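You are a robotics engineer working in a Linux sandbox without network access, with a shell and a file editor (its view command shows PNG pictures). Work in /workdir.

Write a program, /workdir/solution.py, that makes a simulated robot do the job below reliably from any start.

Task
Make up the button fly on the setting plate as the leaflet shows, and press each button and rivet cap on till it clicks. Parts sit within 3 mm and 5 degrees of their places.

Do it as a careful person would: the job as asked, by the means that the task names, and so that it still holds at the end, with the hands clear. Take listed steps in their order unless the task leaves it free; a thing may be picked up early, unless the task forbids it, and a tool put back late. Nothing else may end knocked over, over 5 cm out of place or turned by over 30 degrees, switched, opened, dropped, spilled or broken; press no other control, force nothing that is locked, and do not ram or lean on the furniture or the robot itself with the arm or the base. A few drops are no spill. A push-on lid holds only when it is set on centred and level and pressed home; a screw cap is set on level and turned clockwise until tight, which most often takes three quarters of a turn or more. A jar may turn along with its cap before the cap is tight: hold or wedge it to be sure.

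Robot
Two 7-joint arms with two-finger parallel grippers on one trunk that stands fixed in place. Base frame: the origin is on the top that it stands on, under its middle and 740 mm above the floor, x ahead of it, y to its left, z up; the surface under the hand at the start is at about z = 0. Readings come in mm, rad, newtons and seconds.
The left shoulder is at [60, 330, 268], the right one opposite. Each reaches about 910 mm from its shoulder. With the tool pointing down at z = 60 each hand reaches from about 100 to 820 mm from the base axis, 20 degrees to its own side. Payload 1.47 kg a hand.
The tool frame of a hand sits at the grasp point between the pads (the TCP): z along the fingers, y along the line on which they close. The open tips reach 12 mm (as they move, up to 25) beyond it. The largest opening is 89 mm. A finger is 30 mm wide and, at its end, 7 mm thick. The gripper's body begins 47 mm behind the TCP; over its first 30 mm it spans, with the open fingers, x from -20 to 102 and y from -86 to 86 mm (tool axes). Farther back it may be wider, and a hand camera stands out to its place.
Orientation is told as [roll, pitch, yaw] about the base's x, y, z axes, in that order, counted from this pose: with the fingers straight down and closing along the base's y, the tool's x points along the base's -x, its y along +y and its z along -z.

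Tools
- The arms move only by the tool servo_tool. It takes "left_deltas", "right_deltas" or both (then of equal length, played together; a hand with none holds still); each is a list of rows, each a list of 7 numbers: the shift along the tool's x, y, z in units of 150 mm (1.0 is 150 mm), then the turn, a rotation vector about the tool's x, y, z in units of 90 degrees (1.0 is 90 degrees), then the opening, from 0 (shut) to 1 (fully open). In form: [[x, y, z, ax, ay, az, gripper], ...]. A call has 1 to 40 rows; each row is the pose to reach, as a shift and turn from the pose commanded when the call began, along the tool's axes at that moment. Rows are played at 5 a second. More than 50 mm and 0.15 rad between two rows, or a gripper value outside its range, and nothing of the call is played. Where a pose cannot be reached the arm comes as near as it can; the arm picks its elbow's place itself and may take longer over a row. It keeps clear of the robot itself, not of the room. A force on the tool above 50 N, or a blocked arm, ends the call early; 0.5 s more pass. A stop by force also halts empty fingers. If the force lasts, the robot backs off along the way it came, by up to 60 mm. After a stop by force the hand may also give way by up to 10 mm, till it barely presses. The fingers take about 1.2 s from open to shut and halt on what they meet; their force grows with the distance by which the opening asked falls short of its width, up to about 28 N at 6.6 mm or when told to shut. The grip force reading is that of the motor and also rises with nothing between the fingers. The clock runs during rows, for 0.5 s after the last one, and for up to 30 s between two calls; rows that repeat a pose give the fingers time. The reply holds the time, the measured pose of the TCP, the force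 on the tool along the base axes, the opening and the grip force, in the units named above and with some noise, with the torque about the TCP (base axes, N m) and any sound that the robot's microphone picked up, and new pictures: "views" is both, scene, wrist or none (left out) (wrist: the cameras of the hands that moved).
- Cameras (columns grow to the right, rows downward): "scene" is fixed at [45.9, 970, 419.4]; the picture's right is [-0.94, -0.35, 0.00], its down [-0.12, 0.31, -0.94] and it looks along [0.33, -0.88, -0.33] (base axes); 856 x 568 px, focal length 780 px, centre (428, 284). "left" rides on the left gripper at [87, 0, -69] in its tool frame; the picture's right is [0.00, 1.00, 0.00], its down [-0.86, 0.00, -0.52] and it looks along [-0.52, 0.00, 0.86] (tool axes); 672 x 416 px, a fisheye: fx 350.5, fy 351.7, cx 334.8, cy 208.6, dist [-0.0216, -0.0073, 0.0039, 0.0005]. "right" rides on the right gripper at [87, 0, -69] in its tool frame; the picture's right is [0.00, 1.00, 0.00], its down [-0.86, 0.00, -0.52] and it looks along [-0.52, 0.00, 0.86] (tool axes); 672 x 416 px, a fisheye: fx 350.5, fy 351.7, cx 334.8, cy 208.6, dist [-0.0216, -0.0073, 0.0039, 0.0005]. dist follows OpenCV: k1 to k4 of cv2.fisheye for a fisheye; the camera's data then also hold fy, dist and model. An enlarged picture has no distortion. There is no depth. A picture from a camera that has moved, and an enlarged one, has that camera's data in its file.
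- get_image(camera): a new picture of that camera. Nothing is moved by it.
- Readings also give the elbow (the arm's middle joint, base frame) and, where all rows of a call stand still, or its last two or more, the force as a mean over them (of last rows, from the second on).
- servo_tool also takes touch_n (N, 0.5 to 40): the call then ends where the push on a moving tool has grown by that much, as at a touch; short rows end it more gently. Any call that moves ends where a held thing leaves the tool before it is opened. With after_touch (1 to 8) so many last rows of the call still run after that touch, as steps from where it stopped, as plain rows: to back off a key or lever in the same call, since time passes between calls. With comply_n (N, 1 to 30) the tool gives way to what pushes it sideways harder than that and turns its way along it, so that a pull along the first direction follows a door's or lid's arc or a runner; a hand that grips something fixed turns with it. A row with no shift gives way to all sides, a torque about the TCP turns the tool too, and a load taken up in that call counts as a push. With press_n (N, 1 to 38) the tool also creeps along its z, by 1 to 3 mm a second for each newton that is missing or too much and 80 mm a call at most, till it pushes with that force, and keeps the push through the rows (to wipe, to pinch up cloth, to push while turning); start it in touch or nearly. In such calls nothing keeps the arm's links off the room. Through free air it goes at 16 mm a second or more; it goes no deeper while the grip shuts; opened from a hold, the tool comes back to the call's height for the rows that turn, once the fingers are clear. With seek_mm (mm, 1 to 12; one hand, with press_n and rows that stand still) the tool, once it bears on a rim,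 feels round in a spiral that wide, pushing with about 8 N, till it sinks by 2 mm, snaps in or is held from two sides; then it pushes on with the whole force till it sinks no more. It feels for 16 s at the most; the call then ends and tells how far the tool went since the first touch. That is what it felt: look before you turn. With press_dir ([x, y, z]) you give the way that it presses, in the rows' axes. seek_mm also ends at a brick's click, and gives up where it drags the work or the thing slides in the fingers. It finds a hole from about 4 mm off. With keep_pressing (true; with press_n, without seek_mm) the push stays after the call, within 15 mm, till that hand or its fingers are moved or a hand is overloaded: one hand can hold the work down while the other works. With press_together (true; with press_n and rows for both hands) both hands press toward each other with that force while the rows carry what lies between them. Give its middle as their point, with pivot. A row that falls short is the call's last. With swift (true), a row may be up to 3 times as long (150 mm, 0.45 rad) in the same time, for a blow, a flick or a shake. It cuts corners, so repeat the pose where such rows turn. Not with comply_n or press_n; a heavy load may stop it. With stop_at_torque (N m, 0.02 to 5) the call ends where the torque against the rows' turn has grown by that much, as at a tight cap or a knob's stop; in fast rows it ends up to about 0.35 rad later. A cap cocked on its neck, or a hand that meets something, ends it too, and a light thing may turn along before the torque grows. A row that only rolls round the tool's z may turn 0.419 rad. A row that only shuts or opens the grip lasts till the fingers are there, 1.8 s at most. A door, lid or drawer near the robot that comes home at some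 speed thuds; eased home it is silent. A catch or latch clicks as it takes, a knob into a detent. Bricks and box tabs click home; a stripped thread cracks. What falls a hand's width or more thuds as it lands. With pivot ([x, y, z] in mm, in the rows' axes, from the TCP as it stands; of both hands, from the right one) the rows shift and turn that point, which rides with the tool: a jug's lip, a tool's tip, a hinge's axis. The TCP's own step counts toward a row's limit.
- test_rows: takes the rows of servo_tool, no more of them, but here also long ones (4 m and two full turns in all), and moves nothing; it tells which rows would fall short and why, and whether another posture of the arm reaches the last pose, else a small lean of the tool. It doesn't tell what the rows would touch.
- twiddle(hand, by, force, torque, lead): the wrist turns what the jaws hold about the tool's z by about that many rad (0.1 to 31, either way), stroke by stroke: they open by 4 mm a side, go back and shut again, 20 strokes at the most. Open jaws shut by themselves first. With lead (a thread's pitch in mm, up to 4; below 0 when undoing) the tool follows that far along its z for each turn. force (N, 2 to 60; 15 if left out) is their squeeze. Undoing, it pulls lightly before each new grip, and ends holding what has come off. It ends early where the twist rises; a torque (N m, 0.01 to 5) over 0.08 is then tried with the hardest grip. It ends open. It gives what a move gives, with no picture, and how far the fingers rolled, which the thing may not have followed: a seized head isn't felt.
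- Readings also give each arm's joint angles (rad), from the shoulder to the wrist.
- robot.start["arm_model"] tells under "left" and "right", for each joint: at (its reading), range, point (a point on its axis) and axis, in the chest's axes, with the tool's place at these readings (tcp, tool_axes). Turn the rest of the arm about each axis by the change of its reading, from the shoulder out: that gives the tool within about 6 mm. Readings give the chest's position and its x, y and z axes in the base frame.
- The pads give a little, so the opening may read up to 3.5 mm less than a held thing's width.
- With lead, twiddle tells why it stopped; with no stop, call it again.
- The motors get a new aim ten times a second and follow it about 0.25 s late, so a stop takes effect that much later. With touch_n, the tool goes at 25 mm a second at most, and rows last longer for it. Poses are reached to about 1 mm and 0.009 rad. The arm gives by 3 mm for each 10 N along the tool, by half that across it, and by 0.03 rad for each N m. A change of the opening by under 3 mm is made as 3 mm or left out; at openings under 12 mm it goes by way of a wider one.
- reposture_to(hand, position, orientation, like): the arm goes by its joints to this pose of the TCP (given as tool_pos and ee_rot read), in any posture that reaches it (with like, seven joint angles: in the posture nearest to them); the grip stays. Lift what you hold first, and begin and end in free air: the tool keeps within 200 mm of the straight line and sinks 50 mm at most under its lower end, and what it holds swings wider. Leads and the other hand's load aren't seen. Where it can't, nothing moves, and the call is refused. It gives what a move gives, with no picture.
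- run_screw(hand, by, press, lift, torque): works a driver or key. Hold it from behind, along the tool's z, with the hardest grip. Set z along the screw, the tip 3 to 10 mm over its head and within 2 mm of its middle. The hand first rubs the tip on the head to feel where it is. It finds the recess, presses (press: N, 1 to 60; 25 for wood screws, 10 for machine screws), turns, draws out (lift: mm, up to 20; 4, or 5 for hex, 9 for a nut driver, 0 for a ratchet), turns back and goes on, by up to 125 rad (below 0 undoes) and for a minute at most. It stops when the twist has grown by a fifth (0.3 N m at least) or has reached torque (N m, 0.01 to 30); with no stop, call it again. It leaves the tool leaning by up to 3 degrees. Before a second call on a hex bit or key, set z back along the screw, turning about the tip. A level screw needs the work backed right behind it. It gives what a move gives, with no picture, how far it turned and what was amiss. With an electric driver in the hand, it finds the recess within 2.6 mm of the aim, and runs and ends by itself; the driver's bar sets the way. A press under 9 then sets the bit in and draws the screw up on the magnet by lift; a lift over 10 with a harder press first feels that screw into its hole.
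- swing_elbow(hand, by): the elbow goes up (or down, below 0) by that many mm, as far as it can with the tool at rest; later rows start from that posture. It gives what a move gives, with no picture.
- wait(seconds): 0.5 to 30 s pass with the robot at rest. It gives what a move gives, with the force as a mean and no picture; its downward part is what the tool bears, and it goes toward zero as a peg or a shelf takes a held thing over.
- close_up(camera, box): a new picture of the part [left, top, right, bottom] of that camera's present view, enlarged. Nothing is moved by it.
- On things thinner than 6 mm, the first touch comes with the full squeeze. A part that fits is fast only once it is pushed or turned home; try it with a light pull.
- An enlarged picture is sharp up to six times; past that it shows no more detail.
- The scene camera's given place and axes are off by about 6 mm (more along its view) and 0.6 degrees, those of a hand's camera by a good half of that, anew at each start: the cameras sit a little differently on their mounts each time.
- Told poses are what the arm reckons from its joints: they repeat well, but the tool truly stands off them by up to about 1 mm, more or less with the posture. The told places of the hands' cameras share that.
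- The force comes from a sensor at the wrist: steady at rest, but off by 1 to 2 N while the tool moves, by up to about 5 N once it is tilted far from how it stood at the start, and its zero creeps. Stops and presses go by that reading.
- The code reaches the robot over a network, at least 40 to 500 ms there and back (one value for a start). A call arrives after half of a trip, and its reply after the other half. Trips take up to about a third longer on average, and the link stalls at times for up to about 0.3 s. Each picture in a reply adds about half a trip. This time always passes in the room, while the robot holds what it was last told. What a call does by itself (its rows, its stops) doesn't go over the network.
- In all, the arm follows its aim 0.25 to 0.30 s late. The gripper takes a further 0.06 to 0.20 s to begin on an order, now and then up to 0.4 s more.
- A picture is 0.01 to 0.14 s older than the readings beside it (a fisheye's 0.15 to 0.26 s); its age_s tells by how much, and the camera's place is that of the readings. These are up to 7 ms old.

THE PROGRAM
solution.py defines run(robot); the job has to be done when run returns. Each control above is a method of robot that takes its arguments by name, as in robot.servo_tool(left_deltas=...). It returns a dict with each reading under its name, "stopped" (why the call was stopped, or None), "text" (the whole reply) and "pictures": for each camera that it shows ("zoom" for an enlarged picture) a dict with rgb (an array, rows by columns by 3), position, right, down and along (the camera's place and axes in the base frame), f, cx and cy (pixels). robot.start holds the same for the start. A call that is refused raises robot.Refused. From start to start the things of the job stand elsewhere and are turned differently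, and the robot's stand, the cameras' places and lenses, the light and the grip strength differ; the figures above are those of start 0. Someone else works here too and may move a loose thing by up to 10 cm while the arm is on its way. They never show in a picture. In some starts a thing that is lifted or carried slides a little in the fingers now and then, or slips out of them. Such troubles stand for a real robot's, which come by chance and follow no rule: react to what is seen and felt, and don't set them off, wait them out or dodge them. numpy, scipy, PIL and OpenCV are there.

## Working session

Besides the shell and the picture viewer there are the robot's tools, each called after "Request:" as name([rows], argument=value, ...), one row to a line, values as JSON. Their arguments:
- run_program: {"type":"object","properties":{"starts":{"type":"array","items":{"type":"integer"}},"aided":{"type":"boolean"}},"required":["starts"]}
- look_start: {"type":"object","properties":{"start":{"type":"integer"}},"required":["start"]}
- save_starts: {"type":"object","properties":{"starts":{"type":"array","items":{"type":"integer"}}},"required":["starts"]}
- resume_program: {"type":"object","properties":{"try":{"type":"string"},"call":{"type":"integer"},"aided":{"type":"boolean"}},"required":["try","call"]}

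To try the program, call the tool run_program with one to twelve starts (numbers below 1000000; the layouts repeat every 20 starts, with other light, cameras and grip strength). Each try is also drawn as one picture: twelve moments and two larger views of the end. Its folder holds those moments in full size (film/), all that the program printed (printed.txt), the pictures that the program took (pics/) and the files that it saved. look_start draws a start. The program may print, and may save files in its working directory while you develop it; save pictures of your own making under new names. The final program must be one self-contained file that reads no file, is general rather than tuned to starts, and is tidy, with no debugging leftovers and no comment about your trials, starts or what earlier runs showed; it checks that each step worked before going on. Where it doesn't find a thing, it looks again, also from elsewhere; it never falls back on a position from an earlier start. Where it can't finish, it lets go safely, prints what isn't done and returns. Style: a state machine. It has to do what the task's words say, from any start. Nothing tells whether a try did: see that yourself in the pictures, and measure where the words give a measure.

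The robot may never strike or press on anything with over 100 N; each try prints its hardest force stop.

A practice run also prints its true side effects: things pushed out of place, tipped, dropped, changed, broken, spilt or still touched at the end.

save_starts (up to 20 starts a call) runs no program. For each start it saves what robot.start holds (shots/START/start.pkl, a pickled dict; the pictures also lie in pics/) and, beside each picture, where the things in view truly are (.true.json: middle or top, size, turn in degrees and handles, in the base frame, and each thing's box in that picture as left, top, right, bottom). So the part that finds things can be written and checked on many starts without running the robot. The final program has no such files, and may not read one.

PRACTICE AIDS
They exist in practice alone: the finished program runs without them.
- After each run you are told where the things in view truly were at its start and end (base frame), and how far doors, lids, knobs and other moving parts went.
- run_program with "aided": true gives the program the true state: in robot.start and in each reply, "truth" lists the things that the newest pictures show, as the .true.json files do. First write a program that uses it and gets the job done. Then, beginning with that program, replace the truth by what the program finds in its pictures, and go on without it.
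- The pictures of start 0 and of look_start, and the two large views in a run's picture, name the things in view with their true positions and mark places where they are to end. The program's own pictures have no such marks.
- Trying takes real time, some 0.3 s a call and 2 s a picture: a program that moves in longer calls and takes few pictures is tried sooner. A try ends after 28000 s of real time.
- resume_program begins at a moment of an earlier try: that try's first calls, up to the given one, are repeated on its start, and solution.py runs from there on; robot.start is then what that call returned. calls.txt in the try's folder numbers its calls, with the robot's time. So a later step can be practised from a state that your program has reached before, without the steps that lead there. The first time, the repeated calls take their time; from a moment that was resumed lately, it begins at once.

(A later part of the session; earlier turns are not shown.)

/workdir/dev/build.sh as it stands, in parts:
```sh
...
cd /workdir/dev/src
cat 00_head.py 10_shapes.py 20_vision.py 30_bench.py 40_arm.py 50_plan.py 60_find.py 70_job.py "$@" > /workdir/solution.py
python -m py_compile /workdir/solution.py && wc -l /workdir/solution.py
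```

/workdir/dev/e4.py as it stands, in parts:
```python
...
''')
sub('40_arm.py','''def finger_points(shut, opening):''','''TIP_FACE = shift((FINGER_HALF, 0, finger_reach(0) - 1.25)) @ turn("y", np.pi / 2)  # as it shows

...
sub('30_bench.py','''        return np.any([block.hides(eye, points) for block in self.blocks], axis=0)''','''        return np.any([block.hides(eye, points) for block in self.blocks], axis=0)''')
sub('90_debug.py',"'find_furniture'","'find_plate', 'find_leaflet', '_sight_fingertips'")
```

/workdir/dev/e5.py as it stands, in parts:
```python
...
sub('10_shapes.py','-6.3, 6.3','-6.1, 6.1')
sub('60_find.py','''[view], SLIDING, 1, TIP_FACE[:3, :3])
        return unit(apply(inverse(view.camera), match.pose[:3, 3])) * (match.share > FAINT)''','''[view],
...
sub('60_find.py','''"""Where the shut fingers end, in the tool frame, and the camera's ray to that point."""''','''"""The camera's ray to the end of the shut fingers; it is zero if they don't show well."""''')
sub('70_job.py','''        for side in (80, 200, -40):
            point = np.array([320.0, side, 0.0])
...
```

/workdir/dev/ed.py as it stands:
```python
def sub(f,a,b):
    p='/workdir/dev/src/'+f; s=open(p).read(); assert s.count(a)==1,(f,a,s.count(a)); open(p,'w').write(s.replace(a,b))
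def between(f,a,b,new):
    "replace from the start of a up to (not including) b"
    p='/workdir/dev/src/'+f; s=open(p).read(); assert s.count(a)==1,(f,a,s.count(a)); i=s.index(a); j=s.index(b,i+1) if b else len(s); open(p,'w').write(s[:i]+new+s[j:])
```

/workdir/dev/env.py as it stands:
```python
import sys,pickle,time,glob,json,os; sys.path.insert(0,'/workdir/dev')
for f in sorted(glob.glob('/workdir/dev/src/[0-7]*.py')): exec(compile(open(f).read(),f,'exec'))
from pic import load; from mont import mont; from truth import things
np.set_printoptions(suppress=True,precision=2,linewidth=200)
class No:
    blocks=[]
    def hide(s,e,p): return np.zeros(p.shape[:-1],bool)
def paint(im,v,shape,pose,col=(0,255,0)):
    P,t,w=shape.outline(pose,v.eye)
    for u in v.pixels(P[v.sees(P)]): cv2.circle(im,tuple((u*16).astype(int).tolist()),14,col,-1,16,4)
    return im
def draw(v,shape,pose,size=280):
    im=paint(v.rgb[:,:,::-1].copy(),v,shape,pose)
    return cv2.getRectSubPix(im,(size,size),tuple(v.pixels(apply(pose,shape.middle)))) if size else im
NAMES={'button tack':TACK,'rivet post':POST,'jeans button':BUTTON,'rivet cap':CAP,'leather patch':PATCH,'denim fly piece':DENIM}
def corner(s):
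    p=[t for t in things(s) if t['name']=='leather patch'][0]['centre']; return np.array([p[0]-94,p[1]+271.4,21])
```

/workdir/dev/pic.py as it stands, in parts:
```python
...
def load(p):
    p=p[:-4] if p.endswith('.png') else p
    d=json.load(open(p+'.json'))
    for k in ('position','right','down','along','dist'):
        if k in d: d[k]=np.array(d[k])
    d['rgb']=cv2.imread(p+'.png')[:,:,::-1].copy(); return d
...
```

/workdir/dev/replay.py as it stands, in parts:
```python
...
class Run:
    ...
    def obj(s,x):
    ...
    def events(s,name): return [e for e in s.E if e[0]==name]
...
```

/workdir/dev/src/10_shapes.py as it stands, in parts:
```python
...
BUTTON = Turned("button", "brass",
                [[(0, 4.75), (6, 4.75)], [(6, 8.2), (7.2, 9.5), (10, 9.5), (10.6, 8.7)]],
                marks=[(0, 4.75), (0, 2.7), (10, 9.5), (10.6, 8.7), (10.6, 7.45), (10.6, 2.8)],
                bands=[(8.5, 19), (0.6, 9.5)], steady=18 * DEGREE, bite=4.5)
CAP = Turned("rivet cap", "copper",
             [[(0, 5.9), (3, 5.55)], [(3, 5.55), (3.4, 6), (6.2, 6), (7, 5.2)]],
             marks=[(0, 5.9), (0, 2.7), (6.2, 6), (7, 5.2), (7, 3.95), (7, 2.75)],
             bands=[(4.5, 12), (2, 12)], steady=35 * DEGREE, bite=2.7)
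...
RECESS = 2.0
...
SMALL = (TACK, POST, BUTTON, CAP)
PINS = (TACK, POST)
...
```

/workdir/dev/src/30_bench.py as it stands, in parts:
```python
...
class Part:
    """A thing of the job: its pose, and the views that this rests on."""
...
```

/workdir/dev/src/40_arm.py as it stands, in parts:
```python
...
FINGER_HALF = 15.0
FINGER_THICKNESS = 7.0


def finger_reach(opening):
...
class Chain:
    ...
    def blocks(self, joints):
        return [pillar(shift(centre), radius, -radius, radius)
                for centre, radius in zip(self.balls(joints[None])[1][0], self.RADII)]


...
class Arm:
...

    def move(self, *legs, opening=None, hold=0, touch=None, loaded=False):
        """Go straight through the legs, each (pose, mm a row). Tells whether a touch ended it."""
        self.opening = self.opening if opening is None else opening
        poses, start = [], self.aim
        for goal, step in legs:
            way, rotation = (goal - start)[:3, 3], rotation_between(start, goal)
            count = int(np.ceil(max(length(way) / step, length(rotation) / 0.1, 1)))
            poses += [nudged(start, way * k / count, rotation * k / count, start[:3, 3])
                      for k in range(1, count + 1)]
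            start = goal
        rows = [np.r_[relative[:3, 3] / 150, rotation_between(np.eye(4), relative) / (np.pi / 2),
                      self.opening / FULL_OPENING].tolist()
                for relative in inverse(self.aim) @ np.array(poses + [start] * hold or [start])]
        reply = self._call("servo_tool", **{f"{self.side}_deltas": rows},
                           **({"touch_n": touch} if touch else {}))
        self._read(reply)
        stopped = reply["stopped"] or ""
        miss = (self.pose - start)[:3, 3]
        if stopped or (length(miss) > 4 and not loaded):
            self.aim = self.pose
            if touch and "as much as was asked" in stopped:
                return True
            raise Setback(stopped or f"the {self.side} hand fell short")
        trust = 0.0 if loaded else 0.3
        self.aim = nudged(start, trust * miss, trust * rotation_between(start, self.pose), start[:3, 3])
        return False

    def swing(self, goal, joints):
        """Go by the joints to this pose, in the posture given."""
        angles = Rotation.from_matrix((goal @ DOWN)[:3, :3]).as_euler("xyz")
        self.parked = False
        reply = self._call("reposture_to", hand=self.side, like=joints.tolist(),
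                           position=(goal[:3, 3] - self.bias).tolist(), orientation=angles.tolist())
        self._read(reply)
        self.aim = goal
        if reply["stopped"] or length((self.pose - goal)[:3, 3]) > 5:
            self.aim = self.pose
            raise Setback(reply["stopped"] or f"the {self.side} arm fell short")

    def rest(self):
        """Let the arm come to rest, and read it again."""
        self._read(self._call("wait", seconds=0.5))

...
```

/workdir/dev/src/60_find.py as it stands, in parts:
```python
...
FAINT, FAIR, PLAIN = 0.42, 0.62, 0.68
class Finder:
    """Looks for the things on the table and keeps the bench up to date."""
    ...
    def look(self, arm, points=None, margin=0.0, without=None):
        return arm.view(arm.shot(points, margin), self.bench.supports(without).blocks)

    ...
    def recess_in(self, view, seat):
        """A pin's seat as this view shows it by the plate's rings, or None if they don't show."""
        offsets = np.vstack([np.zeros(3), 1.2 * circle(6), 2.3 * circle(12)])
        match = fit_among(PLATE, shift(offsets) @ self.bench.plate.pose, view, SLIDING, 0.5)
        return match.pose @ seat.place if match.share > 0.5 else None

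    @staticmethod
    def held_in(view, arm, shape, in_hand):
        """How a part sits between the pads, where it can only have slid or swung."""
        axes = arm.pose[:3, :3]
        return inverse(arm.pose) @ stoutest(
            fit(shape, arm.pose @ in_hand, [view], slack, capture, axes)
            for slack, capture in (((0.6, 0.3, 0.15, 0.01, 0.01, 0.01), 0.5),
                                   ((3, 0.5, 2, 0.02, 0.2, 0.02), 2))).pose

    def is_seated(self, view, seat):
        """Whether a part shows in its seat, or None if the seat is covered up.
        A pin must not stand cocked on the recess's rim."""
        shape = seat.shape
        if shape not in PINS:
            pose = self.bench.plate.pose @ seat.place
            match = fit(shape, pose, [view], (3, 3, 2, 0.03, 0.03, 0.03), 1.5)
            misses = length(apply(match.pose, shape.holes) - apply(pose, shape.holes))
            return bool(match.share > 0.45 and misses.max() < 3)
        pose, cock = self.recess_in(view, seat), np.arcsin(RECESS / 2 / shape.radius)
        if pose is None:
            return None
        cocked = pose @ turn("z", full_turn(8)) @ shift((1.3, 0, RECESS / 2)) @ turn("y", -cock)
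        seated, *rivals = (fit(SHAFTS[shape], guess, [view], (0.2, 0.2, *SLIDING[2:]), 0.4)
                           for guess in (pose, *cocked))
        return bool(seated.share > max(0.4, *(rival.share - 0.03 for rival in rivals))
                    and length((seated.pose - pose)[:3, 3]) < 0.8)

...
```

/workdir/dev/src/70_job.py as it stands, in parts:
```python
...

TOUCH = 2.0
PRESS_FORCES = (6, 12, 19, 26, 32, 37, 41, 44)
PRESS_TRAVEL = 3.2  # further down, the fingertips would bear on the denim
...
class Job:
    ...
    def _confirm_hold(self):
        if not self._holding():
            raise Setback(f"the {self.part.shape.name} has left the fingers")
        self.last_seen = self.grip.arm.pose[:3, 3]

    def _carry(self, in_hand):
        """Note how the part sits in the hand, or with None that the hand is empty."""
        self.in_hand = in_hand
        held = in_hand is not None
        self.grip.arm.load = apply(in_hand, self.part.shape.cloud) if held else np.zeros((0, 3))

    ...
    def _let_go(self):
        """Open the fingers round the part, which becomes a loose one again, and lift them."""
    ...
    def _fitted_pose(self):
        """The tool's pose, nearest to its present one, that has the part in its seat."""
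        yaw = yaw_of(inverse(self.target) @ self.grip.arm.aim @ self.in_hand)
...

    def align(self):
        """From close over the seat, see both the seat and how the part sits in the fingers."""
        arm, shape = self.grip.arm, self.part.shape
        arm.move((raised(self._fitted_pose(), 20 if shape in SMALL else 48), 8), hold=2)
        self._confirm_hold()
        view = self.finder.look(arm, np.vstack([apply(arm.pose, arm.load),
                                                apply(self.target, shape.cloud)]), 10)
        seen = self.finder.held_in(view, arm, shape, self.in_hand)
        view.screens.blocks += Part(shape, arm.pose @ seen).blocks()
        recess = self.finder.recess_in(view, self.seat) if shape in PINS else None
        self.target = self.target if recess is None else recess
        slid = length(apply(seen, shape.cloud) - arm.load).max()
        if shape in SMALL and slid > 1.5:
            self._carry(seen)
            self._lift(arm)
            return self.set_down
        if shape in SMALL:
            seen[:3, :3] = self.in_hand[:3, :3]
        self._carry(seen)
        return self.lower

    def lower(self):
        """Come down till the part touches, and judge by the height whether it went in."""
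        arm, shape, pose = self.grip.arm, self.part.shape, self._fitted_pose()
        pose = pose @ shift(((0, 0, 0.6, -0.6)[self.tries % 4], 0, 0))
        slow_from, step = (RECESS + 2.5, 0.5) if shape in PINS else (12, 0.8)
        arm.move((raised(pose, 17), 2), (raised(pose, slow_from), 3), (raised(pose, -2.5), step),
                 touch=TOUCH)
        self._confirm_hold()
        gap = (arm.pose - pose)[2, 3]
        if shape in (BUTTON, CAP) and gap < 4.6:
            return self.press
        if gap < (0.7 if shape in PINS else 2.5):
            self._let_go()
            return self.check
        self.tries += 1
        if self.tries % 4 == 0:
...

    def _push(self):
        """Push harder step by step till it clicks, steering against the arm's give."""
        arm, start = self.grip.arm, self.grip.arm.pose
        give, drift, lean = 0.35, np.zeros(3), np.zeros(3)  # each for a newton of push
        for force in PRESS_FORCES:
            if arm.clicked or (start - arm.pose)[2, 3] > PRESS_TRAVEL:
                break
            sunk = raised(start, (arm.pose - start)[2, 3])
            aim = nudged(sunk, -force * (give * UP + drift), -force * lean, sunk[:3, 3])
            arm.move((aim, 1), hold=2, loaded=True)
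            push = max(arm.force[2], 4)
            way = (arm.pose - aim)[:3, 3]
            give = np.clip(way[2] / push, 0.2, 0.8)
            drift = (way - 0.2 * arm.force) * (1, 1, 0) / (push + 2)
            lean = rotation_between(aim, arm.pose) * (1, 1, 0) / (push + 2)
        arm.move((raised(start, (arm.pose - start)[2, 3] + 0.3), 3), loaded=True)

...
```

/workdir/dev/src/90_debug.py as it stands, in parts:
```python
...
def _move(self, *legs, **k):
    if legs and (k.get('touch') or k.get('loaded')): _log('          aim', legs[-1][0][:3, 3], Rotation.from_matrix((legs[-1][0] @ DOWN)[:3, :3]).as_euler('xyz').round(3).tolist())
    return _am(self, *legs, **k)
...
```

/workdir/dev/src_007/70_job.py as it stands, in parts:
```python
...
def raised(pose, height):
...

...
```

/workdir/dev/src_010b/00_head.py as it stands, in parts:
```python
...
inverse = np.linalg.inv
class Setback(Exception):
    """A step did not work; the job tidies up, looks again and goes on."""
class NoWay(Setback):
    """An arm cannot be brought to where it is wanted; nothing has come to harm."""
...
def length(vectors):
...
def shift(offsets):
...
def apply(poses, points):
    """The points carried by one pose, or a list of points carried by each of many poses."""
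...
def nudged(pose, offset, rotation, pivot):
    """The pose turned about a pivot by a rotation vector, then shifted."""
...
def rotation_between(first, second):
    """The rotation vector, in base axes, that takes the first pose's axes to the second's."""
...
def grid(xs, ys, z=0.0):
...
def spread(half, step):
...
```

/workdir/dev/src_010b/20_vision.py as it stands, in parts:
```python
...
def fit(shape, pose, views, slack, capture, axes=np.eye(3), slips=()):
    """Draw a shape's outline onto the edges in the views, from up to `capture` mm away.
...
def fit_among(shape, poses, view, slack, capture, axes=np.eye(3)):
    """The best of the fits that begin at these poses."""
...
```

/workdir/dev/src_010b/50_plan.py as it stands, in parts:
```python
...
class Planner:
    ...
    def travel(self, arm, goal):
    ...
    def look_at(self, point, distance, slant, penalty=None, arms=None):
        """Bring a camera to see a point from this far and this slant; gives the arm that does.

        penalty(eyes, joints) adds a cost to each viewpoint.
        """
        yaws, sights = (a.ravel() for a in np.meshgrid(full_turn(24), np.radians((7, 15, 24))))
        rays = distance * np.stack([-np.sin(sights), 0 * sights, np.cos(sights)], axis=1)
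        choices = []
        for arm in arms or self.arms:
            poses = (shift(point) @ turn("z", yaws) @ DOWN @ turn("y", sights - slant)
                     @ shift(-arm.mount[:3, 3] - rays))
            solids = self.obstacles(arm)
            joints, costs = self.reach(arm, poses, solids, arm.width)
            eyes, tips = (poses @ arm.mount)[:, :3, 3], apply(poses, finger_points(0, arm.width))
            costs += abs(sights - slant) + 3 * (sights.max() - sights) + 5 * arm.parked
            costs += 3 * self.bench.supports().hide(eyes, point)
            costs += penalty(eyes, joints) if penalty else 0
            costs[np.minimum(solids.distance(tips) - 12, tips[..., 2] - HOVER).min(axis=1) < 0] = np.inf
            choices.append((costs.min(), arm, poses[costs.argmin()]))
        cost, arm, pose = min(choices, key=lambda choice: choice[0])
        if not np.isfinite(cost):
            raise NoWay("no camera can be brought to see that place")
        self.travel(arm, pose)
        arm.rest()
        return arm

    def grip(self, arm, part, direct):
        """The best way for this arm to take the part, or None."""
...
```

```bash
cd /workdir/dev; python t_hall.py 010 | sed 's/snap//g; s/-0\.0/0/g; s/0\.0/0/g' | cut -c1-700
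```

```text
start22 | v100Ld (-0.1 -0.4 1.7)t0 g0.4 | v103Rp (-1.2 0.6 0.8)t-1 g0.7 | v106Rb (0.2 0.7 0.1)t-0 g0.6 @18 | v108Rb (0.2 0.7 0.1)t-0 g0.9 @7 | v110Rb (0 0.6 0.1)t-0 g1.2 @18 | v112Rb (0 0.6 0.1)t-0 g0.8 @20 | v120Rb (-0.3 0.6 0)t-0 g0.9 @9 | v122Rc (0.4 0.7 -0.1)t-0 g1.0 @21 | v126Rc (0.9 0.7 -0.9)t-1 | v128Rc (0.9 0.7 -0.9)t-1 g1.9 @7
start25 
start26 | v269Ld (-1.0 -0.8 1.6)t0 g0.5 | v272Rp (-0.2 -0.1 0)t0 g1.3 | v275Rb (-0.4 0 0.7)t-0 g0.8 @7 | v277Rb (-0.3 0 0.7)t-0 g0.6 @18 | v279Rb (-0.2 -0.2 0.6)t-0 g0.7 @17 | v284Rb (0.2 -0.1 0.1)t-0 g0.9 @8 | v286Rb (0.3 -0.1 0.1)t-0 g0.7 @23 | v288Rc (1.6 0 -1.4)t-0 | v290Rc (1.2 0 -1.0)t-1 | v292Rc (1.1 -0.1 -0.8)t-0 g1.8 @8 | v296Rc (0.7 -0.1 0)t-0 g1.3 @7
start27 | v122Ld (-0.2 0.2 0.4)t-0 g1.4 | v125Rp (1.1 0 -0.2)t3 g2.1 | v128Rb (0 0 0.1)t-0 g0.9 @23 | v130Rb (0.1 0 0.1)t-0 g1.1 @25 | v132Rb (-0.1 0 0)t-0 g0.9 @8 | v134Rb (0.1 -0.1 0.1)t-0 g1.3 @7 | v136Rb (0 0 0.1)t0 g1.7 @7 | v138Rc (1.1 0.1 -0.9)t-0 g2.0 @230 | v140Rc (0.3 0.1 -0.1)t0 g1.1 TOP @17
start28 
start29 
start30 | v111Ld (0.1 -0.1 1.9)t0 g-0.3 | v114Lp (0.4 0.1 -0.2)t1 g1.3 | v117Lb (0.2 0.1 0)t-0 g1.1 @18 | v122Lb (0.2 0.1 0.1)t-0 g1.3 @8 | v124Rb (-0.3 0.5 0)t-0 g0.9 @18 | v130Rb (-0.1 0.5 0.1)t-1 g1.0 @15 | v144Rb (-0.1 0.4 0.1)t-0 g1.1 @24 | v146Rc (0.7 0.5 -1.1)t-1 g2.1 TOP @24 | v148Rc (0.8 0.6 -0.6)t-1 g2.2 @8
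start31 | v264Ld (0.3 0.4 1.2)t1 g1.6 | v267Lp (0.1 1.0 0)t-1 g1.4 | v270Lb (-0.2 0.9 0.8)t0 g0.5 @8 | v272Lb (-0.4 1.0 1.1)t0 | v274Lb (-0.5 1.0 1.0)t0 | v276Lb (-0.6 1.0 0.9)t0 g0 @9 | v278Lb (-0.6 0.9 1.1)t1 | v280Lb (-0.7 0.9 1.1)t1 | v282Lb (-0.1 1.0 0.2)t-0 g0.8 @10 | v284Rb (-0.4 0.3 0.4)t0 g0.6 @9 | v288Rb (-0.6 0.4 0.6)t0 g0.6 @9 | v290Rc (0.7 0.4 -0.9)t-0 g2.2 @18 | v298Rc (0 0.4 0)t0 g1.1 @8
start33 | v152Ld (-0.3 0 0.9)t-0 g1.3 | v155Lp (-0.1 0 0.1)t1 g2.0 | v158Lb (-0.1 0 0.4)t-0 g1.1 @24 | v160Lb (0 0.1 0.1)t-0 g1.1 @15 | v162Lb (-0.1 0.1 0.4)t-0 g0.9 @8 | v164Lb (0.2 0 0.1)t-1 g1.1 @7 | v167Lb (0.1 0 0)t-0 g0.9 @9 | v169Lc (0.7 0.1 -0.6)t-1 g1.7 @8 | v172Rc (0.6 0.6 0)t0 g0.8 TOP @15
start34 | v115Ld (-0.6 0.2 2.0)t1 g-0.6 | v118Rp (-0.2 -0.4 0.2)t-0 g1.5 | v121Rb (-0.2 -0.3 0.8)t0 g0.3 @19 | v123Rb (0.4 -0.2 0.1)t-0 g1.0 @14 | v125Lb (0.2 0.2 0.1)t-0 g1.2 @25 | v127Rb (-0.3 -0.3 0)t-0 g1.1 @18 | v131Rb (0.1 -0.2 0.1)t-0 g1.1 @18 | v133Rc (1.0 -0.4 -0.8)t-0 g1.6 TOP @18 | v135Rc (0.3 -0.3 0)t-0 g0.9 @8
start35 | v177Ld (0 -0.2 0.1)t1 g1.8 | v180Lp (0.3 0.3 0)t1 g1.1 | v183Lb (0.3 0.4 0.1)t-0 g1.1 @17 | v185Lb (0 0.3 0.1)t-0 g1.0 @18 | v187Lb (0.1 0.4 0.1)t-0 g0.9 @18 | v192Rb (-0.2 0.5 0.1)t-0 g0.9 @20 | v195Rb (0 0.5 0.1)t-0 g1.1 @21 | v197Rc (1.0 0.5 -1.2)t-0 | v199Rc (1.3 0.5 -1.2)t-0 | v201Rc (1.4 0.5 -1.0)t-1 | v203Rc (1.0 0.5 -1.0)t-1 | v205Rc (1.0 0.5 -1.2)t-0 | v207Rc (0.9 0.5 -1.2)t-0 | v209Rc (1.2 0.6 -1.1)t-0 | v211Rc (1.1 0.5 -1.4)t-0 | v213Rc (1.0 0.6 -1.1)t-0 | v215Rc (1.0 0.6 -0.9)t-0 g2.2 TOP @23 | v217Rc (0.4 0.6 0)t-0 g1.1 @179
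start36 
```

```bash
cd /workdir/dev; cat > t_h3.py <<'EOF'
exec(open('/workdir/dev/replay.py').read())
D=collections.defaultdict(list)
for d in sorted(glob.glob('/workdir/runs/%s_start*'%sys.argv[1])):
    R=Run(d.split('/')[-1]); last=-5; o=[]
    for e in R.events('held_in'):
        n=e[1][0][1]; first=n>last+1; last=n
        if not first: continue
        v,arm,sh,ih=R.obj(e[1]); row=[]
        for err in (np.eye(4),shift((2.5,0,0)),shift((-2.5,0,0))):
            a,b=(fit(sh, arm.pose @ err@ih, [v], slack, capture, arm.pose[:3,:3]) for slack, capture in (((0.6, 0.3, 0.15, 0.01, 0.01, 0.01), 0.5),((3, 0.5, 2, 0.02, 0.2, 0.02), 2)))
            row+=[a.share,b.share]
        D[sh.name].append(row)
for k,r in D.items():
    r=np.array(r); print(k,len(r),'tight',np.quantile(r[:,0],[0,.1,.5,1]),'gain',np.quantile(r[:,1]-r[:,0],[.5,.9,.97,1]),'detected',[((r[:,i+1]>r[:,i]+.2)&(r[:,i+1]>.62)).mean().round(2) for i in(0,2,4)])
EOF
python t_h3.py 010
```

```text
tack 111 tight [0.26 0.32 0.53 0.77] gain [0.04 0.2  0.31 0.35] detected [np.float64(0.06), np.float64(0.31), np.float64(0.25)]
rivet post 28 tight [0.27 0.3  0.51 0.66] gain [0.15 0.22 0.25 0.28] detected [np.float64(0.11), np.float64(0.46), np.float64(0.36)]
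denim 8 tight [0.57 0.6  0.71 0.86] gain [0.   0.02 0.02 0.02] detected [np.float64(0.0), np.float64(0.25), np.float64(0.25)]
leather patch 8 tight [0.48 0.62 0.69 0.76] gain [0.   0.02 0.03 0.04] detected [np.float64(0.0), np.float64(0.12), np.float64(0.88)]
button 44 tight [0.64 0.66 0.75 0.78] gain [-0.01  0.01  0.01  0.01] detected [np.float64(0.0), np.float64(0.0), np.float64(0.95)]
rivet cap 28 tight [0.69 0.7  0.73 0.78] gain [0.02 0.03 0.04 0.04] detected [np.float64(0.0), np.float64(0.54), np.float64(0.07)]
```

```bash
cd /workdir/dev; cat > e6.py <<'EOF'
from ed import *
between('60_find.py','    def held_in(','    def is_seated(','''    def held_in(view, arm, shape, in_hand):
        """How a part sits between the pads, along which it may have slid; a flat one may sag."""
        sag, capture = (0.01, 0.5) if shape in SMALL else (0.2, 1.5)
        match = fit_among(shape, arm.pose @ shift(grid(spread(5, 1), 0)[:, 0]) @ in_hand, view,
                          (1, 0.3, 0.05, 0.01, sag, 0.02), capture, arm.pose[:3, :3])
        return inverse(arm.pose) @ match.pose if match.share > FAINT else in_hand

''')
between('70_job.py','    def align(self):','    def _push(self):','''    def align(self):
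        """From close over the seat, see a pin's recess, or how another part sits in the fingers."""
        arm, shape = self.grip.arm, self.part.shape
        arm.move((raised(self._fitted_pose(), 22 if shape in SMALL else 48), 8), hold=2)
        self._confirm_hold()
        view = self.finder.look(arm, np.vstack([apply(arm.pose, arm.load),
                                                apply(self.target, shape.cloud)]), 10)
        if shape in PINS:
            view.screens.blocks += Part(shape, arm.pose @ self.in_hand).blocks()
            recess = self.finder.recess_in(view, self.seat)
            self.target = self.target if recess is None else recess
        else:
            seen = self.finder.held_in(view, arm, shape, self.in_hand)
            slide = shift(apply(seen, shape.middle) - apply(self.in_hand, shape.middle))
            self._carry(slide @ self.in_hand if shape in SMALL else seen)
        return self.lower

    def lower(self):
        """Come down till the part touches, and judge by the height whether it went in."""
        arm, shape = self.grip.arm, self.part.shape
        pose = self._fitted_pose() @ shift((SIDESTEPS[self.tries], 0, 0))
        clear, step = (RECESS + 1.5, 0.4) if shape in PINS else (12, 0.8)
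        arm.descend(pose, (clear + 8, clear + 4, clear), step)
        self._confirm_hold()
        gap = (arm.pose - pose)[2, 3]
        if shape in (BUTTON, CAP) and gap < 4.6:
            return self.press
        if gap < (0.9 + 0.3 * bool(self.tries) if shape in PINS else 4):
            self._let_go()
            return self.check
        self.tries += 1
        if self.tries == len(SIDESTEPS):
            raise Setback(f"the {shape.name} stops {gap:.1f} mm above its seat")
        return self.align

''')
sub('70_job.py','''TOUCH = 2.0
''','''SIDESTEPS = (0, 0.7, -0.7, 1.4, -1.4)  # along the pads, for a part that doesn't go in
''')
sub('40_arm.py','''FINGER_THICKNESS = 7.0
''','''FINGER_THICKNESS = 7.0
TOUCH = 2.0
''')
between('40_arm.py','    def move(self','        self.opening = self.opening if','''    def move(self, *legs, opening=None, hold=0, touch=None, trim=0.3):
        """Go straight through the legs, each (pose, mm a row). Tells whether a touch ended it.

        trim: the share of this move's miss that the next one makes up for; 0 for a hand under load.
        """
''')
between('40_arm.py','        if stopped or (length(miss) > 4','    def swing(','''        if stopped or (length(miss) > 4 and trim):
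            self.aim = self.pose
            if touch and "as much as was asked" in stopped:
                return True
            raise Setback(stopped or f"the {self.side} hand fell short")
        self.aim = nudged(start, trim * miss, trim * rotation_between(start, self.pose), start[:3, 3])
        return False

    def descend(self, pose, halts, step):
        """Come down on a pose till something is touched, halting at these heights to steer."""
        for height in halts:
            if self.move((raised(pose, height), 3), touch=TOUCH, trim=0.7):
                return
        self.move((raised(pose, halts[-1] - step), 1), (raised(pose, -2.5), step), touch=TOUCH)

''')
sub('70_job.py','hold=2, loaded=True)','hold=2, trim=0)')
sub('70_job.py','3), loaded=True)','3), trim=0)')
sub('90_debug.py',"k.get('loaded')","k.get('trim') == 0")
EOF
python e6.py
cat > t_h3.py <<'EOF'
exec(open('/workdir/dev/replay.py').read())
D=collections.defaultdict(list)
for d in sorted(glob.glob('/workdir/runs/%s_start*'%sys.argv[1])):
    R=Run(d.split('/')[-1]); last=-5; o=[]
    for e in R.events('held_in'):
        if e[1][2][1] in('tack','rivet post'): continue
        v,arm,sh,ih=R.obj(e[1]); row=[]
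        for err in (np.eye(4),shift((2.5,0,0)),shift((-3.3,0,0))):
            p=Finder.held_in(v,arm,sh,err@ih); row+=[(apply(p,sh.middle)-apply(ih,sh.middle))[0]]
        D[sh.name].append(row+[np.degrees(p[0,2])])
for k,r in D.items():
    r=np.array(r); print(k,len(r)); print(np.quantile(r,[0,.1,.5,.9,1],axis=0).T)
EOF
python t_h3.py 010
```

```text
denim 8
[[-0.64 -0.48 -0.07  0.23  0.25]
 [-0.4  -0.29 -0.1   0.17  0.19]
 [-0.51 -0.44 -0.1   0.2   0.22]
 [-0.35 -0.19  0.71  0.97  0.98]]
leather patch 8
[[-1.93 -0.96  0.04  0.41  0.78]
 [-1.92 -0.96  0.02  0.25  0.25]
 [-1.95 -0.97  0.01  0.24  0.24]
 [-1.54 -0.96  0.19  1.38  1.54]]
button 44
[[-0.38 -0.13  0.21  0.51  0.68]
 [-0.38 -0.13  0.2   0.51  0.68]
 [-0.38 -0.13  0.2   0.51  0.68]
 [-0.63 -0.47 -0.25 -0.08  0.24]]
rivet cap 28
[[-0.29 -0.11  0.21  0.38  0.72]
 [-0.3  -0.12  0.2   0.39  0.71]
 [-0.29 -0.11  0.2   0.38  0.71]
 [-0.33 -0.15  0.02  0.2   0.34]]
```

```bash
cd /workdir/dev; cat > e7.py <<'EOF'
from ed import *
sub('50_plan.py','''        """
        yaws, sights =''','''        """
        for _ in range(3):
            arm, pose = self._viewpoint(point, distance, slant, penalty, arms or self.arms)
            with contextlib.suppress(NoWay):
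                self.travel(arm, pose)
                arm.rest()
                return arm
        raise NoWay("there is no way to a viewpoint")

    def _viewpoint(self, point, distance, slant, penalty, arms):
        yaws, sights =''')
sub('50_plan.py','for arm in arms or self.arms:','for arm in arms:')
sub('50_plan.py','''        self.travel(arm, pose)
        arm.rest()
        return arm

    def grip''','''        return arm, pose

    def grip''')
EOF
python e7.py; ./build.sh 90_debug.py
```

```text
2031 /workdir/solution.py
```

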